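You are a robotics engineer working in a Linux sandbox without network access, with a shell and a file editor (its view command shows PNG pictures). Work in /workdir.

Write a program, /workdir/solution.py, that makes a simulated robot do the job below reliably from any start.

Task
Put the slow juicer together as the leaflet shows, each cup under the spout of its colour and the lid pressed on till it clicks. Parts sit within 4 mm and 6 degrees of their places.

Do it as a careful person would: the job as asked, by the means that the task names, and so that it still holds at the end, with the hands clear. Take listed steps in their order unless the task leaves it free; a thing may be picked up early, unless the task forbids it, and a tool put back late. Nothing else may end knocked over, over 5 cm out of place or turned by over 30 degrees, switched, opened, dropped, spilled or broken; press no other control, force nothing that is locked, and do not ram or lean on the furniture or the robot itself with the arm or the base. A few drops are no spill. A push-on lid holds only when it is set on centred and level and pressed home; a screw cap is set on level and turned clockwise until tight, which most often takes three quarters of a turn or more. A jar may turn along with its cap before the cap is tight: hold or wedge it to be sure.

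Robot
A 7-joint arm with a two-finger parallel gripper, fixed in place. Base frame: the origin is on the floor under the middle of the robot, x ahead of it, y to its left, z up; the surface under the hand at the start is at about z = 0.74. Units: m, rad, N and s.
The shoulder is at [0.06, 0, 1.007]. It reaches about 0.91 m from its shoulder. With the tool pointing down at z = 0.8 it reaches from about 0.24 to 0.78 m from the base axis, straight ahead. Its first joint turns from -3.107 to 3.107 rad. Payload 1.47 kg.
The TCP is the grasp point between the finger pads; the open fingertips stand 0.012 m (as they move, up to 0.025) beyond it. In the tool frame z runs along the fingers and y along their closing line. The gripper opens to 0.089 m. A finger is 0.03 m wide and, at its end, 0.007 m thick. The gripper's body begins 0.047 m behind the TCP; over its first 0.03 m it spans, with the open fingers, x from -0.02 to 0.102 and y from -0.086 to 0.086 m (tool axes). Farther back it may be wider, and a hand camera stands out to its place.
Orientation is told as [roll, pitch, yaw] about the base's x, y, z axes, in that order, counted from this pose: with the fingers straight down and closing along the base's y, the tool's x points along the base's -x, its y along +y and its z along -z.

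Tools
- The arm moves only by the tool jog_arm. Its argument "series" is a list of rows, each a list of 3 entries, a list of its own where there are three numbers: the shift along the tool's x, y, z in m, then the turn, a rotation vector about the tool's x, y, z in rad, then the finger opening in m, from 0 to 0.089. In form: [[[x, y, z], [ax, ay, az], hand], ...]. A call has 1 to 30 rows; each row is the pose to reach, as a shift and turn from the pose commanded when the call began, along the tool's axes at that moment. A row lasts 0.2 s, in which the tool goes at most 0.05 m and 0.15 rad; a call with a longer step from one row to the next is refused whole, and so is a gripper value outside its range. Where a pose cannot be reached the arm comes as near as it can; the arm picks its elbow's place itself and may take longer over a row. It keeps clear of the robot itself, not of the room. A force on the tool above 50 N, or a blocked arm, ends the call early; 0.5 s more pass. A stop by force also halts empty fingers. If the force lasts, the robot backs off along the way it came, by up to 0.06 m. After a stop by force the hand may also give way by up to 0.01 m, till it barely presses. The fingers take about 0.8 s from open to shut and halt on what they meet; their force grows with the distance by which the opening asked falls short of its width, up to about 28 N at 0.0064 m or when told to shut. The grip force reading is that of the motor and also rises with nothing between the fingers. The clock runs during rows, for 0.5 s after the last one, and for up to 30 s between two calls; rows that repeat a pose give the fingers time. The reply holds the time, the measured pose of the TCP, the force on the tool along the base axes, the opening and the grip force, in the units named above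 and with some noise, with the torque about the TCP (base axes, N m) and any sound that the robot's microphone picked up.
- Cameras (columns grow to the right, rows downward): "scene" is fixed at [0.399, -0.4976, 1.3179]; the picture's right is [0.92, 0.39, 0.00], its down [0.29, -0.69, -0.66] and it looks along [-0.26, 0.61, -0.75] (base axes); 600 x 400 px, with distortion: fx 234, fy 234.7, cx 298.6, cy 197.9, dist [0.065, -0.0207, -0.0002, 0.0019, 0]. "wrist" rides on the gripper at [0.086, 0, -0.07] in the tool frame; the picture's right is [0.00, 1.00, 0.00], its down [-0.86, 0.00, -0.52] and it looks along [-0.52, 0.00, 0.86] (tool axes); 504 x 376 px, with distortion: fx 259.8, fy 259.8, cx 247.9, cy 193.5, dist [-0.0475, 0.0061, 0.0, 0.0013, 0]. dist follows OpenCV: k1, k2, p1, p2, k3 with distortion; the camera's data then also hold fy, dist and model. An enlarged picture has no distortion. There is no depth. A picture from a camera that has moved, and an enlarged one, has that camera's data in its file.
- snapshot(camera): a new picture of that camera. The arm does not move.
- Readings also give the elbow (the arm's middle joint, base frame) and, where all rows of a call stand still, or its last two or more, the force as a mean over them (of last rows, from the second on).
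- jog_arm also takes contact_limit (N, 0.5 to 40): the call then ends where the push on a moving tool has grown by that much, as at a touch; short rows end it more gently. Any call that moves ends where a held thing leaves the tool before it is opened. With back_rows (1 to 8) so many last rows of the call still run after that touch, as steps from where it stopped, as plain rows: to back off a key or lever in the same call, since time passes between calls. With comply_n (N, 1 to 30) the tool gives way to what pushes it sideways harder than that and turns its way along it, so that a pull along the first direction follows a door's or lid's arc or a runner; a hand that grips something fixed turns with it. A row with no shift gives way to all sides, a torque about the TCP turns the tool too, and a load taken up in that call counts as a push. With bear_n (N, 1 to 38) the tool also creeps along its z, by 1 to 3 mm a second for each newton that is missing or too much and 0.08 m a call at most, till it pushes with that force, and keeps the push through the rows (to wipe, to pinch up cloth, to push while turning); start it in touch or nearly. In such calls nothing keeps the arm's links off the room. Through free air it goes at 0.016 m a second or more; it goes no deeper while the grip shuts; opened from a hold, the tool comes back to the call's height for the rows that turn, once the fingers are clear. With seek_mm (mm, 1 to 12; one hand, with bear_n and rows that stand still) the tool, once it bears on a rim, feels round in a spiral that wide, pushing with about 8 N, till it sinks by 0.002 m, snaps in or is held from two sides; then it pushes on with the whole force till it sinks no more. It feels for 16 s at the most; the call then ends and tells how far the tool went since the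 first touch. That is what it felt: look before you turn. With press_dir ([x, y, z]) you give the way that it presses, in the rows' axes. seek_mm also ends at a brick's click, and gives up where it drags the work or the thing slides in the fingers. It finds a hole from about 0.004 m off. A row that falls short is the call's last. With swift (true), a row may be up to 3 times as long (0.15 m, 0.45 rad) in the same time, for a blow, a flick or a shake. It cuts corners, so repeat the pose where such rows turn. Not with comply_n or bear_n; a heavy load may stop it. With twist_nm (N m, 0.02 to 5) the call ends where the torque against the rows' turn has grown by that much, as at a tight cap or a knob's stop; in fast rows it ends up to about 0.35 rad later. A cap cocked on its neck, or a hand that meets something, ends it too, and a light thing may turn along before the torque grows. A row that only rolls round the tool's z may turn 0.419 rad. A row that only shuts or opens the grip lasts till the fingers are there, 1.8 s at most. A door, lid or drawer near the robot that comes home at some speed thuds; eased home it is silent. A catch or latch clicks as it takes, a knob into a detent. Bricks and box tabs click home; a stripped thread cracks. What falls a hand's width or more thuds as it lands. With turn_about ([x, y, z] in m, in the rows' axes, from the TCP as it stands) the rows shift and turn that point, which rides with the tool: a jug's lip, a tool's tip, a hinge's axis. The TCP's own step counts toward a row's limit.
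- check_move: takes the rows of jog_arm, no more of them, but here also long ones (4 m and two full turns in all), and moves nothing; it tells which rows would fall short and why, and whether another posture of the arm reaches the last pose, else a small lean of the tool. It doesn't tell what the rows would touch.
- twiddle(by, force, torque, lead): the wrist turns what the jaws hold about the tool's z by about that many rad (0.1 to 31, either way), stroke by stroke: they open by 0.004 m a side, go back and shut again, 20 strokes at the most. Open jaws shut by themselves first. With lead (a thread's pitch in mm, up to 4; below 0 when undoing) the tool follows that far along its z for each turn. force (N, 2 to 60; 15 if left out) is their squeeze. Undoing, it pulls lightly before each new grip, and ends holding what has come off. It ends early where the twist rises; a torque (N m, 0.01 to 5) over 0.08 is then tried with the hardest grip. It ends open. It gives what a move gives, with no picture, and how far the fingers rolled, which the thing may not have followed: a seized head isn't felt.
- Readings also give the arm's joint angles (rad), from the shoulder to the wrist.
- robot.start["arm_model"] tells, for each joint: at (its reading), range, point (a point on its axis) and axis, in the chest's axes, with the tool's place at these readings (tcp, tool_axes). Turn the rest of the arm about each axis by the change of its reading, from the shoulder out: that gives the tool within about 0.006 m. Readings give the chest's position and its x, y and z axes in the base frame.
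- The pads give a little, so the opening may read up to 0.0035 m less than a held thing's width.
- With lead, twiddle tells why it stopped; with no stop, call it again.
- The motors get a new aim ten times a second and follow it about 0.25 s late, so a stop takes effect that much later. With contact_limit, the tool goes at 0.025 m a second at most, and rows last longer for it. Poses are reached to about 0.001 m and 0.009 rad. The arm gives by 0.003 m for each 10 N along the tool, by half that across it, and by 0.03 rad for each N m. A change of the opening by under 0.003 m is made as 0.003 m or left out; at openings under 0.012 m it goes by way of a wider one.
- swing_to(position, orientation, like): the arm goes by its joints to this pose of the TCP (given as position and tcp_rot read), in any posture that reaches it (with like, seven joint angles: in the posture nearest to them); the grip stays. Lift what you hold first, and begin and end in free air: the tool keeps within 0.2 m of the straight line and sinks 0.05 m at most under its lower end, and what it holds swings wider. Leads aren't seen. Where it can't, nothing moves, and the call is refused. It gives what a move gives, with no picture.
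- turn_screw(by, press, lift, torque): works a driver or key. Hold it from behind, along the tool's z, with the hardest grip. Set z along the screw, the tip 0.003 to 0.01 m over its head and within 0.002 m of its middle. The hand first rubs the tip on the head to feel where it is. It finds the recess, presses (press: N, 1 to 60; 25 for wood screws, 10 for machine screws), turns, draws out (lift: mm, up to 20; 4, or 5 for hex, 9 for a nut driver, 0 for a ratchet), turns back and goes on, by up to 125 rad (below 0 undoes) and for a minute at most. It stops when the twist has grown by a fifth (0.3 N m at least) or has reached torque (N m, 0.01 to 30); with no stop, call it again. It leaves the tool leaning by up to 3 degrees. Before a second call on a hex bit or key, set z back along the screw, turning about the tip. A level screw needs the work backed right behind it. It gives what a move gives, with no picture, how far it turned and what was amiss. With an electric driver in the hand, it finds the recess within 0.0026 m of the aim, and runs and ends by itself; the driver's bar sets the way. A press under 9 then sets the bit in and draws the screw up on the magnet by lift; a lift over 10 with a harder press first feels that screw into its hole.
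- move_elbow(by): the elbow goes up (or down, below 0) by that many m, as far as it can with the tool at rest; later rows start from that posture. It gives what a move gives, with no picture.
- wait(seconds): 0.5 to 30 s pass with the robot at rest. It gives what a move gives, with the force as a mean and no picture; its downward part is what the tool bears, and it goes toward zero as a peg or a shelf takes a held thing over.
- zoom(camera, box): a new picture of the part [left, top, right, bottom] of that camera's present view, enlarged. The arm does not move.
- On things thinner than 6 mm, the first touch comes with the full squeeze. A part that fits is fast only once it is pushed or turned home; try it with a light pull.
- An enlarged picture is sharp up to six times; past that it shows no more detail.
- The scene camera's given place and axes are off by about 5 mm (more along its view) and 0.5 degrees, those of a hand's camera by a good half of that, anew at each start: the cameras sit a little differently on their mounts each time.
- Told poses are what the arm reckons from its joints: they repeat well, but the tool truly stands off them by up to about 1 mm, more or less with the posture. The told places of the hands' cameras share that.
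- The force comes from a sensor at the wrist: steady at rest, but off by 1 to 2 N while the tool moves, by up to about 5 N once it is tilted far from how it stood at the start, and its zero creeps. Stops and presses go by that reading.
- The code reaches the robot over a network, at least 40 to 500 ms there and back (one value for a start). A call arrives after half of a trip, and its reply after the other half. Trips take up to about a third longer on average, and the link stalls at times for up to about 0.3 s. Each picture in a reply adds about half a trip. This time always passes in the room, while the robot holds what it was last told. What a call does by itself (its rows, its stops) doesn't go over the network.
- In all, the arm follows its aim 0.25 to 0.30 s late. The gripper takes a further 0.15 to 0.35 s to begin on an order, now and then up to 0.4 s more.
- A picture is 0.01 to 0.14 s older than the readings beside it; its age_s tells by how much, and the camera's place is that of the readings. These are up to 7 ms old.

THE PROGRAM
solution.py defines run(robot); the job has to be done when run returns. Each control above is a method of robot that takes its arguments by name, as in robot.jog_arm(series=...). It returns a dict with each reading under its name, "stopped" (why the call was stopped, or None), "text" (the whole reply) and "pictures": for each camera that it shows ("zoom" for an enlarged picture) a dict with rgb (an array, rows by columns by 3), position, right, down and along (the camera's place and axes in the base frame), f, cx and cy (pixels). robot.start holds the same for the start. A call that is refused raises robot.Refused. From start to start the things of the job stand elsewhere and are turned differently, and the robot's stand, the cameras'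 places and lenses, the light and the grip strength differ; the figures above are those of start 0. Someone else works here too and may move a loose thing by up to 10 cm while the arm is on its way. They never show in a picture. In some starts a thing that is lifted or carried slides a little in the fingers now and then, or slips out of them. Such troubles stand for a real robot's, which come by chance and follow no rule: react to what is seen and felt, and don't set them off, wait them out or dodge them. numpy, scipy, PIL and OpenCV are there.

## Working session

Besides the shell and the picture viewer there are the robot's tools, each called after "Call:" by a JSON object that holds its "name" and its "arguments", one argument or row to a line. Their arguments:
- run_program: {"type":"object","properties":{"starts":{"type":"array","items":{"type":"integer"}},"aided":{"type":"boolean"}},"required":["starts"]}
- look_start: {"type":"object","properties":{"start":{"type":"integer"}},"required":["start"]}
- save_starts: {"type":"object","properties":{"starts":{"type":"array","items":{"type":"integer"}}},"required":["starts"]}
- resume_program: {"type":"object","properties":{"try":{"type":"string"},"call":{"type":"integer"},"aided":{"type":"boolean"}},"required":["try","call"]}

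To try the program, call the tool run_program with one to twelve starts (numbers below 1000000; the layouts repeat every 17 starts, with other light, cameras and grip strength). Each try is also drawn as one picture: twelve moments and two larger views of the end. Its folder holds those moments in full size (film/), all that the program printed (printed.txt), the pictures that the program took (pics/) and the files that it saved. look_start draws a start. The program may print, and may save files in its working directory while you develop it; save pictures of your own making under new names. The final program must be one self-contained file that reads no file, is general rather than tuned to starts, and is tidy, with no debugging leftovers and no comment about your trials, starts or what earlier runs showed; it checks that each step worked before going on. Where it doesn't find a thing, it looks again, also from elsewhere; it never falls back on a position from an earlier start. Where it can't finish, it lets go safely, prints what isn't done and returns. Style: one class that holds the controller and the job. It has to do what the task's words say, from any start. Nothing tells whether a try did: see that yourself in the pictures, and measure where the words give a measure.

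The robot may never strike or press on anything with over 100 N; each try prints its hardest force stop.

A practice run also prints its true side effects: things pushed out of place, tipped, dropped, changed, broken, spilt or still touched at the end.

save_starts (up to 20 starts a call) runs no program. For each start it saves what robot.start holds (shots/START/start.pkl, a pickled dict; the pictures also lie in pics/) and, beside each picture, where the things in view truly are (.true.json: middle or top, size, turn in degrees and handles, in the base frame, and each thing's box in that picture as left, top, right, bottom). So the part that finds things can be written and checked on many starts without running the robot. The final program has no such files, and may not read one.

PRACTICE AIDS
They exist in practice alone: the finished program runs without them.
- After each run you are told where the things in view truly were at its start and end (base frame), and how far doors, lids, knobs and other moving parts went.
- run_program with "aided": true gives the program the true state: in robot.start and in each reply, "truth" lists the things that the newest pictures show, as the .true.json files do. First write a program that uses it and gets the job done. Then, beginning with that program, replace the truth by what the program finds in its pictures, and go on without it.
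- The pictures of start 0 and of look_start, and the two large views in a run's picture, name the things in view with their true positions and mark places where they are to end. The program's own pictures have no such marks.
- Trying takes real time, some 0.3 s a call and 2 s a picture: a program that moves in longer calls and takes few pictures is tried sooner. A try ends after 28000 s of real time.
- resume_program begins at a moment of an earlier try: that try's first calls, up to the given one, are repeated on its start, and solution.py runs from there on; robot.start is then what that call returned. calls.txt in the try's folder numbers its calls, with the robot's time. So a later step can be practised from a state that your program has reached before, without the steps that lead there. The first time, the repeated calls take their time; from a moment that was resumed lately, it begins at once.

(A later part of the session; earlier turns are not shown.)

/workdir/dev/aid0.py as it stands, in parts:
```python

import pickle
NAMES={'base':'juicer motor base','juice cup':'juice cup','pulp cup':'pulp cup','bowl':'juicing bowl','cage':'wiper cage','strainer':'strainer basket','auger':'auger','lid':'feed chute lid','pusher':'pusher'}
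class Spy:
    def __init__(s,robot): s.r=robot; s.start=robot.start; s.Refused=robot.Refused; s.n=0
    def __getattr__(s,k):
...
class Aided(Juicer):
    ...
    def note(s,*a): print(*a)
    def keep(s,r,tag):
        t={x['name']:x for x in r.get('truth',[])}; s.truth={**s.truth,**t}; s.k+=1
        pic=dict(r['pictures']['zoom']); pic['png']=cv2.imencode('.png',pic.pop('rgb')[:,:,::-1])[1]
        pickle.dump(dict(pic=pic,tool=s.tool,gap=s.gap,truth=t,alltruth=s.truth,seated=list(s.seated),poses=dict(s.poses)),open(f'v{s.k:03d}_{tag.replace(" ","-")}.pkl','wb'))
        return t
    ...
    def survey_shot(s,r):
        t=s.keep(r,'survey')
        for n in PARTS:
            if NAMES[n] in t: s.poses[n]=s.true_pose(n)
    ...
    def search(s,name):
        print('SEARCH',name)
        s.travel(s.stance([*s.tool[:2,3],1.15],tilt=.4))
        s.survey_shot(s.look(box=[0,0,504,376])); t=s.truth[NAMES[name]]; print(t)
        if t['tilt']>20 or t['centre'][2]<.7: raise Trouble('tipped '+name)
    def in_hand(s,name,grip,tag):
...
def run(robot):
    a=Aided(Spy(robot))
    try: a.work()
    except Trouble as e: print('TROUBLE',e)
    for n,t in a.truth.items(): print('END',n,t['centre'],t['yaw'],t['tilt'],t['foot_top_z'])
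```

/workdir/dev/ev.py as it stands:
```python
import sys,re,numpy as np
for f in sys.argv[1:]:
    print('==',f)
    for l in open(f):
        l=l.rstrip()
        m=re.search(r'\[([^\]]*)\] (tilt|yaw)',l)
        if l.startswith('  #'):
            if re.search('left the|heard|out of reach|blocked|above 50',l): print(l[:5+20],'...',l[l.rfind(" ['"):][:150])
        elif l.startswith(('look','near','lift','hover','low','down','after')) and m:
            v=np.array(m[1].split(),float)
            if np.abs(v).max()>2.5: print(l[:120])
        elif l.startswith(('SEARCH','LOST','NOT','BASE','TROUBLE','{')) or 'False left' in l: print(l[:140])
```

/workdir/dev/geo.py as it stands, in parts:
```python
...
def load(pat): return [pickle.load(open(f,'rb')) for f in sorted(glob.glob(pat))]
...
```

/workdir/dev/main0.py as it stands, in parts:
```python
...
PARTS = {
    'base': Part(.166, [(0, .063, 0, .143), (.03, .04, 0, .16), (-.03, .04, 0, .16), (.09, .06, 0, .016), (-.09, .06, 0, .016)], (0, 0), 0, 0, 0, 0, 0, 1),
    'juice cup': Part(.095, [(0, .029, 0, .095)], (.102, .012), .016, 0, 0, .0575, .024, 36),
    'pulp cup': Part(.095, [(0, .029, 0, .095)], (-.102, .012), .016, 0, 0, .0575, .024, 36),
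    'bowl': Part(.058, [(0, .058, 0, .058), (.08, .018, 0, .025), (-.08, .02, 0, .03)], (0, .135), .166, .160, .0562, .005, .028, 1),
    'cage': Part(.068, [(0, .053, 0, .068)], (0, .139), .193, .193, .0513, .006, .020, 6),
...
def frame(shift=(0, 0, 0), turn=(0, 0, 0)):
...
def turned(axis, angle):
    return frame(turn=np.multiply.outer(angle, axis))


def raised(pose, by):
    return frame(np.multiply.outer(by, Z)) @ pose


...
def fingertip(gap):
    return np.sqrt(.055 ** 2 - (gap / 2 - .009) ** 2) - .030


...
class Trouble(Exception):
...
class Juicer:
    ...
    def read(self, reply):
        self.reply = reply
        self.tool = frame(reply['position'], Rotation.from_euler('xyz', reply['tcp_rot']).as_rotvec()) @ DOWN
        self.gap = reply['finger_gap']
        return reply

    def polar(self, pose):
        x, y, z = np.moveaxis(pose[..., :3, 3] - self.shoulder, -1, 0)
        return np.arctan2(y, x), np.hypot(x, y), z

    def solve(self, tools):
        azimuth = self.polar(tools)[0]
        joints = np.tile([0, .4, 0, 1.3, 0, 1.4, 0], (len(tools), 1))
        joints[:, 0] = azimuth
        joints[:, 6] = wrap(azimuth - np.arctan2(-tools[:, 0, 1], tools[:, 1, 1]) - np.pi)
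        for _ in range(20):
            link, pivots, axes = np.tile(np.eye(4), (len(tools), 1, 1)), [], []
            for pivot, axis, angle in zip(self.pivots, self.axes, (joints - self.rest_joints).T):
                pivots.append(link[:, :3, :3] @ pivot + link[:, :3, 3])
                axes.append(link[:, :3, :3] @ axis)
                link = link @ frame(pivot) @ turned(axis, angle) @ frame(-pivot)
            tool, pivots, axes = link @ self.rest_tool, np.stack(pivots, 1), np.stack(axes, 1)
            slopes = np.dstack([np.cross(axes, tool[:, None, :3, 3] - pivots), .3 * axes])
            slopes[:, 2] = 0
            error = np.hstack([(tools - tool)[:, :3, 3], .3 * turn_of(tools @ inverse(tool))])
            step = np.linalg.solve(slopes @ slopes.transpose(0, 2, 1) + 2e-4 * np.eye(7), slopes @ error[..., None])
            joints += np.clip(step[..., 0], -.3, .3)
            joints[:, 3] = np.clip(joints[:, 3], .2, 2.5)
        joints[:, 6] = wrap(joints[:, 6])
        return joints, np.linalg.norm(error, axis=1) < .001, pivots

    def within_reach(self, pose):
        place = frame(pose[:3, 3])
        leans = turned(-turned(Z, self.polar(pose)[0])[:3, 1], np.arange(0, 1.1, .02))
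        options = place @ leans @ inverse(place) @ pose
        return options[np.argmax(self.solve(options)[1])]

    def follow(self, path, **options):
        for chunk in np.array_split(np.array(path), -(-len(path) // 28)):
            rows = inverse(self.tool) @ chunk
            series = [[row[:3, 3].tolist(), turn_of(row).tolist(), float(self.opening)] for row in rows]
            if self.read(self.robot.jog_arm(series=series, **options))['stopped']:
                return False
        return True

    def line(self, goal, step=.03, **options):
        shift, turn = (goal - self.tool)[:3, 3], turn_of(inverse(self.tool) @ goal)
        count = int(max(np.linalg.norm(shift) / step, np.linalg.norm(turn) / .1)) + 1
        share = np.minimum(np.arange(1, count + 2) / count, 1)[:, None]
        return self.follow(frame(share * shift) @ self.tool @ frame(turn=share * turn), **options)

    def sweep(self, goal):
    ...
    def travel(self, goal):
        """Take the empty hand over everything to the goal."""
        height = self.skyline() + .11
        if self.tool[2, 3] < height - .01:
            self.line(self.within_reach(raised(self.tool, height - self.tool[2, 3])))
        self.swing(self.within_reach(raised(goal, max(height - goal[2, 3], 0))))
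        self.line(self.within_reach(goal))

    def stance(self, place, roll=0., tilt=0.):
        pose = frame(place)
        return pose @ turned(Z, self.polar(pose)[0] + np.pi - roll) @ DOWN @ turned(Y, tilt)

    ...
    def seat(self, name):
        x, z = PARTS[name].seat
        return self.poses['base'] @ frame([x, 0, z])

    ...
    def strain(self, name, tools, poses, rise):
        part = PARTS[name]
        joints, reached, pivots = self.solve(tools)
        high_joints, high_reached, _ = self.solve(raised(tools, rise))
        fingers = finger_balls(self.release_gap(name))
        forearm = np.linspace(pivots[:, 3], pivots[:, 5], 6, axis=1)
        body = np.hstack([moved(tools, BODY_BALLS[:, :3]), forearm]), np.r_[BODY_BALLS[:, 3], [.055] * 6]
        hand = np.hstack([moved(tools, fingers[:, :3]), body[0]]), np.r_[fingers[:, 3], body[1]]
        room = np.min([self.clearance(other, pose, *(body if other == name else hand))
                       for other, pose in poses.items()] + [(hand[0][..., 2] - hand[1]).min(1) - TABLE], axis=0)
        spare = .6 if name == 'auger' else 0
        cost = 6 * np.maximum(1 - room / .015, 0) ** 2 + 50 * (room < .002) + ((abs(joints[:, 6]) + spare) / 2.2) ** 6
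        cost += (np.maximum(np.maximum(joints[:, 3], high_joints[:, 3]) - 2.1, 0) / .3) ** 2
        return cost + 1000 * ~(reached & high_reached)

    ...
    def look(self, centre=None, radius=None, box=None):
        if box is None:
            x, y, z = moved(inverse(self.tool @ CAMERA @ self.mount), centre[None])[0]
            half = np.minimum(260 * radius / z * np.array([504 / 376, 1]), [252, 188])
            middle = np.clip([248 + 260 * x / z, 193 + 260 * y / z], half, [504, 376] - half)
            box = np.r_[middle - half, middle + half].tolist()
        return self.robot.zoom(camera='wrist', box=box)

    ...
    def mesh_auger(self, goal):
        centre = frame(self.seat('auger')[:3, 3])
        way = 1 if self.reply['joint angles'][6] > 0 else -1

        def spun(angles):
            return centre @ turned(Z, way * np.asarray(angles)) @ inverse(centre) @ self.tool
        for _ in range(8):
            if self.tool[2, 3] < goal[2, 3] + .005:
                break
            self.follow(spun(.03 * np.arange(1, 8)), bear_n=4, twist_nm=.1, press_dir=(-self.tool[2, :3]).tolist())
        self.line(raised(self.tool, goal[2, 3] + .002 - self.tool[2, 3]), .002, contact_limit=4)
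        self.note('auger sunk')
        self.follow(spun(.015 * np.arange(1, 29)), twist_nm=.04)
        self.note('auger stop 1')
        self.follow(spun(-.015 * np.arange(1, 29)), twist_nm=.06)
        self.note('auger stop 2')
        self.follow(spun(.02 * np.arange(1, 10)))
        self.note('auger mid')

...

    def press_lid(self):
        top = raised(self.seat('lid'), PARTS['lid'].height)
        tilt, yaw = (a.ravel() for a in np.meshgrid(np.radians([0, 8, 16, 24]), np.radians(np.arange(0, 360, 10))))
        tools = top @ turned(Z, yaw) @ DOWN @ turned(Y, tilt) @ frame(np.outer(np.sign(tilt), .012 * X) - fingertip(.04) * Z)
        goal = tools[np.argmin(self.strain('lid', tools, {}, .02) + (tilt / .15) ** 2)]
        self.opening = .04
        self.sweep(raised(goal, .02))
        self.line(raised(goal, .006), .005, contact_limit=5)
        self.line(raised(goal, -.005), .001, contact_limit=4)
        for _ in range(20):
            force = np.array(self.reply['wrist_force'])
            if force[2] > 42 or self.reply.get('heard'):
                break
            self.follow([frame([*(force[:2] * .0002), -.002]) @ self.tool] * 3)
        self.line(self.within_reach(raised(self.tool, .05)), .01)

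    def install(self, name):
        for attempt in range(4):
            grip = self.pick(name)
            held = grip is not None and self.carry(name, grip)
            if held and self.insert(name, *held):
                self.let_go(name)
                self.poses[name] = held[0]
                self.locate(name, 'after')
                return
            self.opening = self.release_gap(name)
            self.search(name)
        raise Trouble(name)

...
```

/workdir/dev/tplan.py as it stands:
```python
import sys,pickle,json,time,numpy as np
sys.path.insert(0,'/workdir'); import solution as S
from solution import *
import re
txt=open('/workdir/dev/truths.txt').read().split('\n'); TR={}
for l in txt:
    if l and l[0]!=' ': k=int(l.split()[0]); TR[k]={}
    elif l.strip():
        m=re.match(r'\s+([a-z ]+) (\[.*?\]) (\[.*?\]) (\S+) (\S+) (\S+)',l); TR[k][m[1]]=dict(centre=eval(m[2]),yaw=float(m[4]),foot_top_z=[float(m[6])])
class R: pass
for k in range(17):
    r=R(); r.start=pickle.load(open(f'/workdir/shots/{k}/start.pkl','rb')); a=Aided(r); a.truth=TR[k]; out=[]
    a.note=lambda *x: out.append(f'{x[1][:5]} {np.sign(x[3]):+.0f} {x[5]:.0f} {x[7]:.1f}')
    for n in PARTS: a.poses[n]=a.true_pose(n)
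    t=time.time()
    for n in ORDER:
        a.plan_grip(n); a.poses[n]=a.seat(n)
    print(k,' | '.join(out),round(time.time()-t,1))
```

```bash
cd /workdir; cat > dev/vw.py <<'E'
import sys,pickle,cv2,numpy as np,glob
cols=int(sys.argv[1]); sc=float(sys.argv[2]); ims=[]
for f in sys.argv[3:]:
    d=pickle.load(open(f,'rb')); im=cv2.imdecode(d['pic']['png'],1)
    im=cv2.resize(im,(int(504*sc),int(376*sc)),interpolation=cv2.INTER_AREA)
    cv2.putText(im,f.split('start')[-1][:-4],(3,12),cv2.FONT_HERSHEY_SIMPLEX,0.4,(0,255,255),1); ims.append(im)
while len(ims)%cols: ims.append(np.zeros_like(ims[0]))
cv2.imwrite('/workdir/dev/a.png',np.vstack([np.hstack(ims[i:i+cols]) for i in range(0,len(ims),cols)]))
E
ls runs/015_start19/*.pkl | tail -12; python dev/vw.py 4 0.8 runs/015_start19/v00[1-8]*.pkl runs/015_start19/v*lid_*.pkl runs/015_start19/v*pusher_{hover,after}.pkl
```

```text
runs/015_start19/v048_lid_near.pkl
runs/015_start19/v049_lid_lift.pkl
runs/015_start19/v050_lid_hover.pkl
runs/015_start19/v051_lid_low.pkl
runs/015_start19/v052_lid_down.pkl
runs/015_start19/v053_lid_after.pkl
runs/015_start19/v054_pusher_look.pkl
runs/015_start19/v055_pusher_near.pkl
runs/015_start19/v056_pusher_lift.pkl
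runs/015_start19/v057_pusher_hover.pkl
runs/015_start19/v058_pusher_down.pkl
runs/015_start19/v059_pusher_after.pkl
```

View /workdir/dev/a.png

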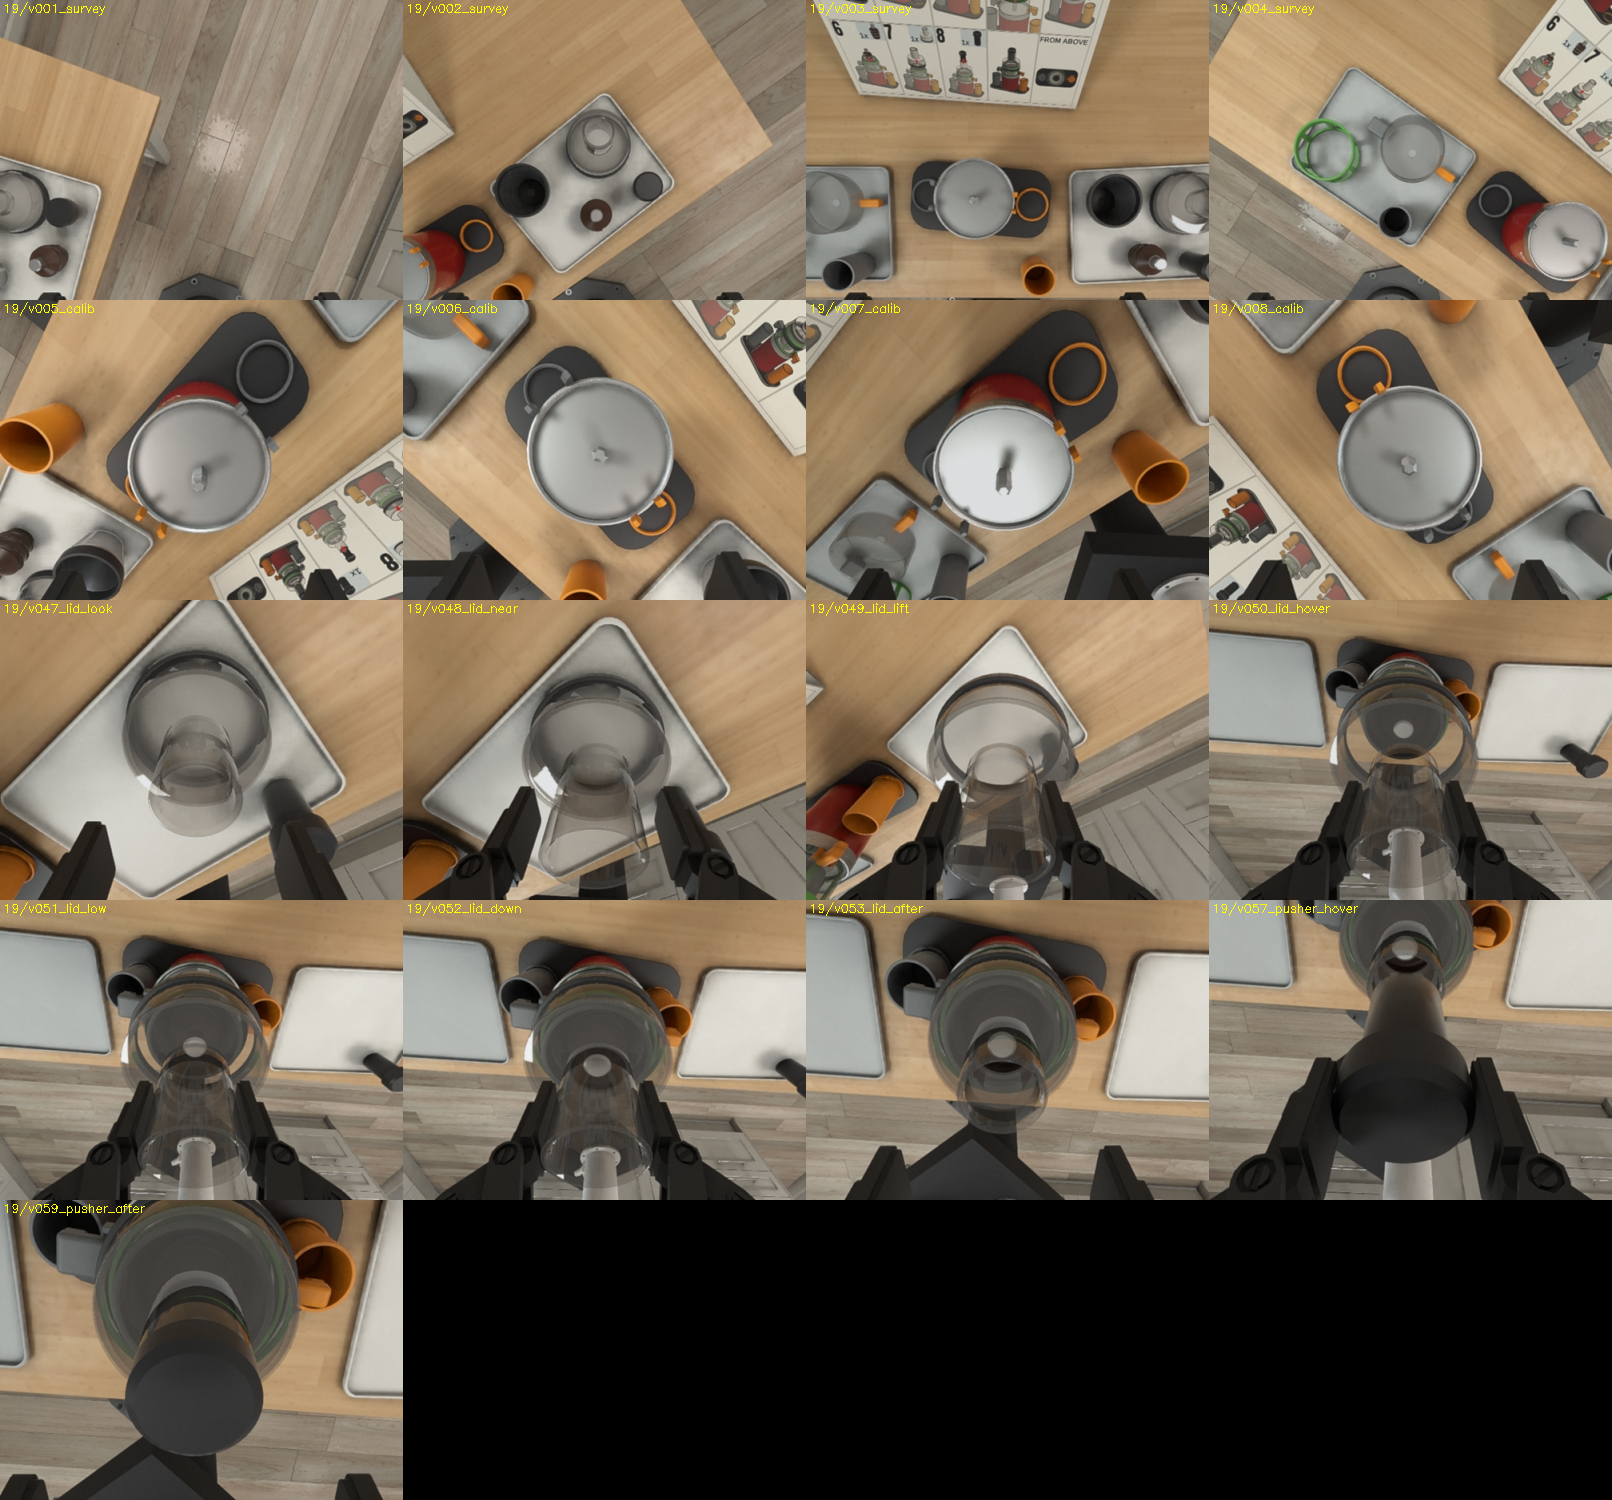

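```bash
cd /workdir; python - <<'E'
s=open('dev/main0.py').read()
s=s.replace("np.clip(joints[:, 3], .2, 2.5)","np.maximum(joints[:, 3], .62)")
s=s.replace("(np.maximum(np.maximum(joints[:, 3], high_joints[:, 3]) - 2.1, 0) / .3) ** 2","(np.maximum(.95 - np.minimum(joints[:, 3], high_joints[:, 3]), 0) / .3) ** 2")
a=s.index("    def press_lid(self):"); b=s.index("    def install(self")
s=s[:a]+'''    def touch(self, pose):
        self.line(raised(pose, .005), .005)
        self.line(raised(pose, -.006), .0006, contact_limit=3)
        self.follow([raised(self.tool, -.002)] * 3)
        return self.tool[2, 3]

    def press_lid(self):
        top = raised(self.seat('lid'), PARTS['lid'].height)
        rim = top[:3, 3] - .0235 * turned(Z, self.polar(top)[0])[:3, 0]
        goal = self.within_reach(raised(self.stance(rim), .06))
        goal[:3, 3] = rim - fingertip(0) * goal[:3, 2]
        self.opening = 0
        self.sweep(raised(goal, .025))
        resting = self.touch(goal)
        for _ in range(3):
            for _ in range(20):
                force = np.array(self.reply['wrist_force'])
                if force[2] > 42 or self.reply.get('heard'):
                    break
                self.follow([frame([*(force[:2] * .0002), -.002]) @ self.tool] * 3)
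            self.note('press', force, self.reply.get('heard'))
            sunk = resting - self.touch(goal)
            self.note('sunk', sunk)
            if sunk > .0007:
                break
        self.line(self.within_reach(raised(self.tool, .05)), .01)

'''+s[b:]
s=s.replace("""        self.follow(spun(-.015 * np.arange(1, 29)), twist_nm=.06)
        self.note('auger stop 2')
        self.follow(spun(.02 * np.arange(1, 10)))
""","""        self.follow(spun(-.02 * np.arange(1, 10)))
""")
s=s.replace("self.follow(spun(.015 * np.arange(1, 29)), twist_nm=.04)","self.follow(spun(.015 * np.arange(1, 29)), twist_nm=.05)")
open('dev/main0.py','w').write(s)
s=open('dev/aid0.py').read()
s=s.replace("import pickle\n","import pickle\nsay=print; LOG=open('log.txt','w')\ndef print(*a): say(*a,file=LOG,flush=True)\n")
s=s.replace("except Trouble as e: print('TROUBLE',e)","except Trouble as e: print('TROUBLE',e); say('TROUBLE',e)")
s=s.replace("""        s.survey_shot(s.look(box=[0,0,504,376])); t=s.truth[NAMES[name]]; print(t)
        if t['tilt']>20 or t['centre'][2]<.7: raise Trouble('tipped '+name)""","""        s.survey_shot(s.look(box=[0,0,504,376])); t=s.truth[NAMES[name]]; print('FOUND',name,t['centre'],t['tilt'],t['foot_top_z'])
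        if t['tilt']>20 or t['foot_top_z'][0]>.76:
            for roll in (-2,0,2):
                s.travel(s.stance([*t['centre'][:2],max(.98,t['centre'][2]+.15)],roll,.2)); s.keep(s.look(np.array(t['centre']),.12),name+'_lying')
            raise Trouble('tipped '+name)""")
open('dev/aid0.py','w').write(s)
s=open('dev/ev.py').read()
s=s.replace("'TROUBLE','{')) or 'False left' in l","'TROUBLE','FOUND','press','sunk')) or ('False left' in l and 'auger' not in l)").replace("'SEARCH',","")
open('dev/ev.py','w').write(s)
E
cat dev/main0.py dev/aid0.py > solution.py; python dev/tplan.py; rm -f log.txt
```

```text
(no output)
```

Call:
{"name": "run_program", "arguments": {
  "starts": [25,26,27,28,29,30,31,32,34,50],
  "aided": true
}}

```text
start 25: the program ran to its end; ended at 400 s after 243 calls; force stops 0; side effects: none; picture: runs/016_start25/film.png
truly, at the start (base frame, m): juicer motor base middle [0.548, 0.16, 0.823], turned -90.0 degrees; juice cup middle [0.417, 0.031, 0.787], turned 87.0 degrees; pulp cup middle [0.405, 0.292, 0.787], turned 50.0 degrees; juicing bowl middle [0.546, 0.44, 0.774], turned -90.0 degrees; wiper cage middle [0.454, 0.566, 0.779], turned -90.0 degrees; strainer basket middle [0.553, -0.087, 0.786], turned -173.0 degrees; auger middle [0.455, -0.163, 0.79], turned -91.0 degrees; pusher middle [0.438, -0.263, 0.789], turned -91.0 degrees; feed chute lid middle [0.556, -0.248, 0.807], turned -91.0 degrees; white drying tray middle [0.517, -0.176, 0.746], turned -91.0 degrees
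truly, at the end (base frame, m): juicer motor base middle [0.548, 0.16, 0.823], turned -90.0 degrees; juice cup middle [0.549, 0.057, 0.799], turned 90.0 degrees; pulp cup middle [0.549, 0.262, 0.799], turned 91.0 degrees; juicing bowl middle [0.548, 0.16, 0.904], turned -91.0 degrees; wiper cage middle [0.547, 0.161, 0.913], turned -150.0 degrees; strainer basket middle [0.548, 0.161, 0.92], turned -149.0 degrees; auger middle [0.548, 0.161, 0.928], turned -27.0 degrees; pusher middle [0.548, 0.16, 1.026], turned -39.0 degrees; feed chute lid middle [0.548, 0.16, 0.985], turned -39.0 degrees

start 26: the program ran to its end; ended at 497 s after 241 calls; force stops 0; side effects: none; picture: runs/016_start26/film.png
truly, at the start (base frame, m): juicer motor base middle [0.421, 0.453, 0.823], turned 41.0 degrees; juice cup middle [0.435, 0.26, 0.787], turned -91.0 degrees; pulp cup middle [0.211, 0.537, 0.792], turned -45.0 degrees; juicing bowl middle [0.252, 0.662, 0.774], turned -45.0 degrees; wiper cage middle [0.098, 0.686, 0.779], turned -45.0 degrees; strainer basket middle [0.631, 0.294, 0.786], turned -45.0 degrees; auger middle [0.603, 0.161, 0.79], turned -45.0 degrees; pusher middle [0.663, 0.078, 0.789], turned -45.0 degrees; feed chute lid middle [0.735, 0.172, 0.807], turned -45.0 degrees; grey drying tray middle [0.193, 0.66, 0.746], turned -45.0 degrees
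truly, at the end (base frame, m): juicer motor base middle [0.421, 0.453, 0.823], turned 41.0 degrees; juice cup middle [0.498, 0.521, 0.799], turned -79.0 degrees; pulp cup middle [0.343, 0.386, 0.799], turned 81.0 degrees; juicing bowl middle [0.421, 0.453, 0.904], turned 41.0 degrees; wiper cage middle [0.422, 0.452, 0.913], turned -78.0 degrees; strainer basket middle [0.422, 0.453, 0.92], turned -18.0 degrees; auger middle [0.421, 0.454, 0.928], turned -19.0 degrees; pusher middle [0.42, 0.454, 1.026], turned 1.0 degrees; feed chute lid middle [0.421, 0.453, 0.985], turned -9.0 degrees

start 27: the program ran to its end; ended at 391 s after 236 calls; force stops 0; side effects: none; picture: runs/016_start27/film.png
truly, at the start (base frame, m): juicer motor base middle [0.32, 0.54, 0.823], turned 48.0 degrees; juice cup middle [0.339, 0.329, 0.787], turned -157.0 degrees; pulp cup middle [0.086, 0.594, 0.792], turned -115.0 degrees; juicing bowl middle [0.157, 0.703, 0.774], turned -49.0 degrees; wiper cage middle [0.005, 0.738, 0.779], turned -49.0 degrees; strainer basket middle [0.514, 0.342, 0.786], turned -45.0 degrees; auger middle [0.478, 0.24, 0.79], turned 35.0 degrees; pusher middle [0.547, 0.125, 0.789], turned -45.0 degrees; feed chute lid middle [0.619, 0.22, 0.807], turned -45.0 degrees; white drying tray middle [0.54, 0.243, 0.746], turned -45.0 degrees
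truly, at the end (base frame, m): juicer motor base middle [0.32, 0.54, 0.823], turned 48.0 degrees; juice cup middle [0.389, 0.615, 0.799], turned -173.0 degrees; pulp cup middle [0.251, 0.464, 0.799], turned 27.0 degrees; juicing bowl middle [0.32, 0.54, 0.904], turned 48.0 degrees; wiper cage middle [0.319, 0.541, 0.913], turned -12.0 degrees; strainer basket middle [0.319, 0.54, 0.92], turned -23.0 degrees; auger middle [0.32, 0.54, 0.928], turned 106.0 degrees; pusher middle [0.32, 0.54, 1.026], turned 8.0 degrees; feed chute lid middle [0.32, 0.54, 0.985], turned -2.0 degrees

start 28: the program ran to its end; ended at 524 s after 243 calls; force stops 0; side effects: none; picture: runs/016_start28/film.png
truly, at the start (base frame, m): juicer motor base middle [0.336, 0.436, 0.823], turned -47.0 degrees; juice cup middle [0.431, 0.223, 0.792], turned 161.0 degrees; pulp cup middle [0.148, 0.399, 0.787], turned 76.0 degrees; juicing bowl middle [0.146, 0.626, 0.774], turned -45.0 degrees; wiper cage middle [-0.008, 0.651, 0.779], turned -45.0 degrees; strainer basket middle [0.511, 0.286, 0.786], turned -47.0 degrees; auger middle [0.478, 0.153, 0.79], turned -47.0 degrees; pusher middle [0.534, 0.068, 0.789], turned -47.0 degrees; feed chute lid middle [0.61, 0.16, 0.807], turned -47.0 degrees; grey drying tray middle [0.087, 0.624, 0.746], turned -45.0 degrees
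truly, at the end (base frame, m): juicer motor base middle [0.336, 0.436, 0.823], turned -47.0 degrees; juice cup middle [0.405, 0.36, 0.799], turned 53.0 degrees; pulp cup middle [0.266, 0.511, 0.799], turned 52.0 degrees; juicing bowl middle [0.336, 0.436, 0.904], turned -47.0 degrees; wiper cage middle [0.338, 0.436, 0.913], turned -108.0 degrees; strainer basket middle [0.335, 0.436, 0.92], turned -16.0 degrees; auger middle [0.335, 0.437, 0.928], turned 13.0 degrees; pusher middle [0.335, 0.436, 1.026], turned -7.0 degrees; feed chute lid middle [0.336, 0.436, 0.985], turned -8.0 degrees

start 29: the program ran to its end; ended at 420 s after 231 calls; force stops 0; side effects: none; picture: runs/016_start29/film.png
truly, at the start (base frame, m): juicer motor base middle [0.327, 0.42, 0.823], turned -128.0 degrees; juice cup middle [0.46, 0.223, 0.792], turned -58.0 degrees; pulp cup middle [0.086, 0.55, 0.792], turned -68.0 degrees; juicing bowl middle [0.162, 0.651, 0.774], turned -41.0 degrees; wiper cage middle [0.007, 0.665, 0.779], turned -41.0 degrees; strainer basket middle [0.548, 0.285, 0.786], turned 31.0 degrees; auger middle [0.517, 0.147, 0.79], turned -58.0 degrees; pusher middle [0.558, 0.053, 0.789], turned -58.0 degrees; feed chute lid middle [0.649, 0.129, 0.807], turned -58.0 degrees; white drying tray middle [0.577, 0.169, 0.746], turned -58.0 degrees
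truly, at the end (base frame, m): juicer motor base middle [0.327, 0.42, 0.823], turned -128.0 degrees; juice cup middle [0.264, 0.339, 0.799], turned 152.0 degrees; pulp cup middle [0.389, 0.5, 0.799], turned -97.0 degrees; juicing bowl middle [0.326, 0.42, 0.904], turned -128.0 degrees; wiper cage middle [0.325, 0.42, 0.913], turned -69.0 degrees; strainer basket middle [0.326, 0.42, 0.92], turned 63.0 degrees; auger middle [0.327, 0.421, 0.928], turned -9.0 degrees; pusher middle [0.625, 0.086, 0.769], turned -64.0 degrees; feed chute lid middle [0.326, 0.42, 0.985], turned -8.0 degrees; white drying tray middle [0.577, 0.169, 0.746], turned -58.0 degrees
TROUBLE tipped pusher

start 30: the program ran to its end; ended at 433 s after 237 calls; force stops 0; side effects: none; picture: runs/016_start30/film.png
truly, at the start (base frame, m): juicer motor base middle [0.42, 0.406, 0.823], turned 65.0 degrees; juice cup middle [0.476, 0.185, 0.792], turned -138.0 degrees; pulp cup middle [0.159, 0.499, 0.792], turned -52.0 degrees; juicing bowl middle [0.214, 0.618, 0.774], turned -52.0 degrees; wiper cage middle [0.064, 0.661, 0.779], turned -52.0 degrees; strainer basket middle [0.6, 0.289, 0.786], turned 6.0 degrees; auger middle [0.556, 0.14, 0.79], turned -43.0 degrees; pusher middle [0.619, 0.059, 0.789], turned -43.0 degrees; feed chute lid middle [0.688, 0.156, 0.807], turned -43.0 degrees
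truly, at the end (base frame, m): juicer motor base middle [0.42, 0.406, 0.823], turned 65.0 degrees; juice cup middle [0.463, 0.498, 0.799], turned -104.0 degrees; pulp cup middle [0.378, 0.314, 0.799], turned 135.0 degrees; juicing bowl middle [0.42, 0.406, 0.904], turned 66.0 degrees; wiper cage middle [0.421, 0.406, 0.913], turned -115.0 degrees; strainer basket middle [0.421, 0.406, 0.92], turned 22.0 degrees; auger middle [0.421, 0.406, 0.928], turned 7.0 degrees; pusher middle [0.421, 0.407, 1.026], turned -5.0 degrees; feed chute lid middle [0.42, 0.406, 0.985], turned -15.0 degrees

start 31: the program ran to its end; ended at 443 s after 247 calls; force stops 0; side effects: none; picture: runs/016_start31/film.png
truly, at the start (base frame, m): juicer motor base middle [0.328, 0.334, 0.823], turned 129.0 degrees; juice cup middle [0.465, 0.18, 0.792], turned -123.0 degrees; pulp cup middle [0.103, 0.489, 0.792], turned -90.0 degrees; juicing bowl middle [0.18, 0.587, 0.774], turned -47.0 degrees; wiper cage middle [0.026, 0.616, 0.779], turned -47.0 degrees; strainer basket middle [0.558, 0.237, 0.786], turned -43.0 degrees; auger middle [0.534, 0.103, 0.79], turned -43.0 degrees; pusher middle [0.597, 0.022, 0.789], turned -43.0 degrees; feed chute lid middle [0.666, 0.119, 0.807], turned -43.0 degrees; white drying tray middle [0.586, 0.139, 0.746], turned -43.0 degrees
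truly, at the end (base frame, m): juicer motor base middle [0.328, 0.334, 0.823], turned 129.0 degrees; juice cup middle [0.264, 0.414, 0.799], turned 10.0 degrees; pulp cup middle [0.393, 0.255, 0.799], turned 150.0 degrees; juicing bowl middle [0.327, 0.334, 0.904], turned 129.0 degrees; wiper cage middle [0.328, 0.333, 0.913], turned -111.0 degrees; strainer basket middle [0.328, 0.334, 0.92], turned -10.0 degrees; auger middle [0.327, 0.334, 0.928], turned -52.0 degrees; pusher middle [0.328, 0.334, 1.026], turned -6.0 degrees; feed chute lid middle [0.327, 0.334, 0.985], turned -2.0 degrees

start 32: the program ran to its end; ended at 412 s after 249 calls; force stops 0; side effects: none; picture: runs/016_start32/film.png
truly, at the start (base frame, m): juicer motor base middle [0.302, 0.523, 0.823], turned -120.0 degrees; juice cup middle [0.422, 0.317, 0.792], turned -56.0 degrees; pulp cup middle [0.105, 0.572, 0.792], turned -45.0 degrees; juicing bowl middle [0.146, 0.697, 0.774], turned -45.0 degrees; wiper cage middle [-0.008, 0.721, 0.779], turned -45.0 degrees; strainer basket middle [0.542, 0.361, 0.786], turned -142.0 degrees; auger middle [0.481, 0.243, 0.79], turned -56.0 degrees; pusher middle [0.5, 0.164, 0.789], turned -167.0 degrees; feed chute lid middle [0.613, 0.228, 0.807], turned -56.0 degrees; grey drying tray middle [0.087, 0.695, 0.746], turned -45.0 degrees
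truly, at the end (base frame, m): juicer motor base middle [0.302, 0.523, 0.823], turned -120.0 degrees; juice cup middle [0.25, 0.435, 0.799], turned 90.0 degrees; pulp cup middle [0.352, 0.612, 0.799], turned -70.0 degrees; juicing bowl middle [0.302, 0.523, 0.904], turned -119.0 degrees; wiper cage middle [0.302, 0.524, 0.913], turned -117.0 degrees; strainer basket middle [0.301, 0.522, 0.92], turned -111.0 degrees; auger middle [0.302, 0.523, 0.928], turned -60.0 degrees; pusher middle [0.301, 0.523, 1.026], turned -121.0 degrees; feed chute lid middle [0.302, 0.523, 0.985], turned -10.0 degrees

start 34: the program ran to its end; ended at 406 s after 245 calls; force stops 0; side effects: none; picture: runs/016_start34/film.png
truly, at the start (base frame, m): juicer motor base middle [0.498, 0.16, 0.823], turned -90.0 degrees; juice cup middle [0.378, 0.033, 0.787], turned 112.0 degrees; pulp cup middle [0.379, 0.38, 0.792], turned -90.0 degrees; juicing bowl middle [0.496, 0.44, 0.774], turned -90.0 degrees; wiper cage middle [0.404, 0.566, 0.779], turned -90.0 degrees; strainer basket middle [0.505, -0.072, 0.786], turned -90.0 degrees; auger middle [0.391, -0.147, 0.79], turned -90.0 degrees; pusher middle [0.37, -0.261, 0.789], turned -24.0 degrees; feed chute lid middle [0.493, -0.232, 0.807], turned -90.0 degrees; grey drying tray middle [0.453, 0.48, 0.746], turned -90.0 degrees
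truly, at the end (base frame, m): juicer motor base middle [0.498, 0.16, 0.823], turned -90.0 degrees; juice cup middle [0.498, 0.058, 0.799], turned 41.0 degrees; pulp cup middle [0.498, 0.261, 0.799], turned -61.0 degrees; juicing bowl middle [0.498, 0.16, 0.904], turned -91.0 degrees; wiper cage middle [0.498, 0.16, 0.913], turned -151.0 degrees; strainer basket middle [0.499, 0.16, 0.92], turned -70.0 degrees; auger middle [0.498, 0.16, 0.928], turned -93.0 degrees; pusher middle [0.498, 0.159, 1.026], turned 37.0 degrees; feed chute lid middle [0.498, 0.16, 0.985], turned -37.0 degrees

start 50: the program ran to its end; ended at 433 s after 234 calls; force stops 0; side effects: none; picture: runs/016_start50/film.png
truly, at the start (base frame, m): juicer motor base middle [0.698, 0.103, 0.823], turned -172.0 degrees; juice cup middle [0.621, -0.064, 0.792], turned -55.0 degrees; pulp cup middle [0.555, 0.249, 0.787], turned 29.0 degrees; juicing bowl middle [0.717, 0.389, 0.774], turned -90.0 degrees; wiper cage middle [0.625, 0.515, 0.779], turned -90.0 degrees; strainer basket middle [0.724, -0.086, 0.786], turned -93.0 degrees; auger middle [0.606, -0.155, 0.79], turned -93.0 degrees; pusher middle [0.585, -0.255, 0.789], turned -93.0 degrees; feed chute lid middle [0.704, -0.245, 0.807], turned -93.0 degrees
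truly, at the end (base frame, m): juicer motor base middle [0.698, 0.103, 0.823], turned -172.0 degrees; juice cup middle [0.597, 0.089, 0.799], turned -11.0 degrees; pulp cup middle [0.8, 0.117, 0.799], turned 18.0 degrees; juicing bowl middle [0.698, 0.103, 0.904], turned -171.0 degrees; wiper cage middle [0.697, 0.104, 0.913], turned -175.0 degrees; strainer basket middle [0.698, 0.103, 0.92], turned -43.0 degrees; auger middle [0.698, 0.103, 0.928], turned -50.0 degrees; pusher middle [0.698, 0.103, 1.026], turned -62.0 degrees; feed chute lid middle [0.698, 0.103, 0.985], turned -62.0 degrees
```

```bash
cd /workdir; python dev/ev.py runs/016*/log.txt | grep -v 'heard: snap' | cut -c1-150; python dev/tplan.py 2>&1 >/dev/null | tail -3; rm -f log.txt; python dev/vw.py 4 0.8 runs/016_start29/v*pusher_{lift,lying}.pkl $(ls runs/016_start29/v*survey.pkl | tail -1)
```

```text
== runs/016_start25/log.txt
FOUND juice cup [0.416, 0.088, 0.787] 0 [0.74, 0.835]
down bowl False left [ 0.3 -0.8  4.6]
press [-1.5 -1.1 15.7] snap
sunk 0.0010999999999998789
== runs/016_start26/log.txt
near cage d [ 89. -38.   0.] yaw -45.0 tilt 0 [0.187, 0.648, 0.779]
FOUND cage [0.187, 0.648, 0.779] 0 [0.745, 0.813]
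press [-0.1 -0.2 22.9] snap
sunk 0.0011999999999998678
== runs/016_start27/log.txt
press [-1.  -1.3 17.7] snap
sunk 0.0011999999999998678
== runs/016_start28/log.txt
FOUND pulp cup [0.214, 0.381, 0.787] 0 [0.74, 0.835]
press [-1.3 -1.5 23.9] snap
sunk 0.001100000000000101
== runs/016_start29/log.txt
hover auger in hand d(tool x,y; up) [-0.2 -0.1 -2.7] tilt 0 dyaw 4.1
press [ 0.2 -1.5 23.6] snap
sunk 0.000700000000000145
  #217 jog 9  t 394.1 [0. ...  ['heard: thud', 'stopped in row 8: the held thing left the tool; the commanded pose is now the measured one']
FOUND pusher [0.625, 0.086, 0.769] 85 [0.735, 0.803]
TROUBLE tipped pusher
== runs/016_start30/log.txt
press [ 0.  -1.  24.5] snap
sunk 0.0010999999999998789
== runs/016_start31/log.txt
near juice cup d [ 11. -29.   0.] yaw -122.0 tilt 0 [0.476, 0.151, 0.792]
FOUND juice cup [0.476, 0.151, 0.792] 0 [0.745, 0.84]
lift pulp cup in hand d(tool x,y; up) [ -0.   -0.5 -10.5] tilt 0 dyaw 1.5
hover pulp cup in hand d(tool x,y; up) [-1.   0.2  3.8] tilt 1 dyaw 1.0
hover strainer in hand d(tool x,y; up) [-0.2  0.2 -5.5] tilt 0 dyaw 0.8
press [-0.2 -0.8 28.3] snap
sunk 0.0009999999999998899
lift pusher in hand d(tool x,y; up) [-0.9 -0.3 -5.2] tilt 1 dyaw -0.8
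== runs/016_start32/log.txt
down juice cup False left [-0.6 -0.4  0.6]
FOUND bowl [0.11, 0.734, 0.774] 0 [0.745, 0.803]
press [-0.7 -0.8 29.5] snap
sunk 0.0009999999999998899
== runs/016_start34/log.txt
near bowl d [ 7. 38.  0.] yaw -90.0 tilt 0 [0.503, 0.478, 0.774]
FOUND bowl [0.503, 0.478, 0.774] 0 [0.745, 0.803]
lift bowl in hand d(tool x,y; up) [ 0.7  2.6 -0.6] tilt 0 dyaw -0.2
lift cage in hand d(tool x,y; up) [0.5 2.7 0.4] tilt 1 dyaw 0.3
hover auger in hand d(tool x,y; up) [ 0.7  0.3 -3.7] tilt 1 dyaw -4.7
hover lid in hand d(tool x,y; up) [  0.1  -1.3 -12.7] tilt 0 dyaw 3.8
press [-2.  -0.9 18.7] snap
sunk 0.001000000000000112
== runs/016_start50/log.txt
down pulp cup False left [0.4 0.1 7.3]
down bowl False left [-0.3  0.5  7.5]
press [-0.2 -0.5 19.1] snap
sunk 0.0013000000000000789
```

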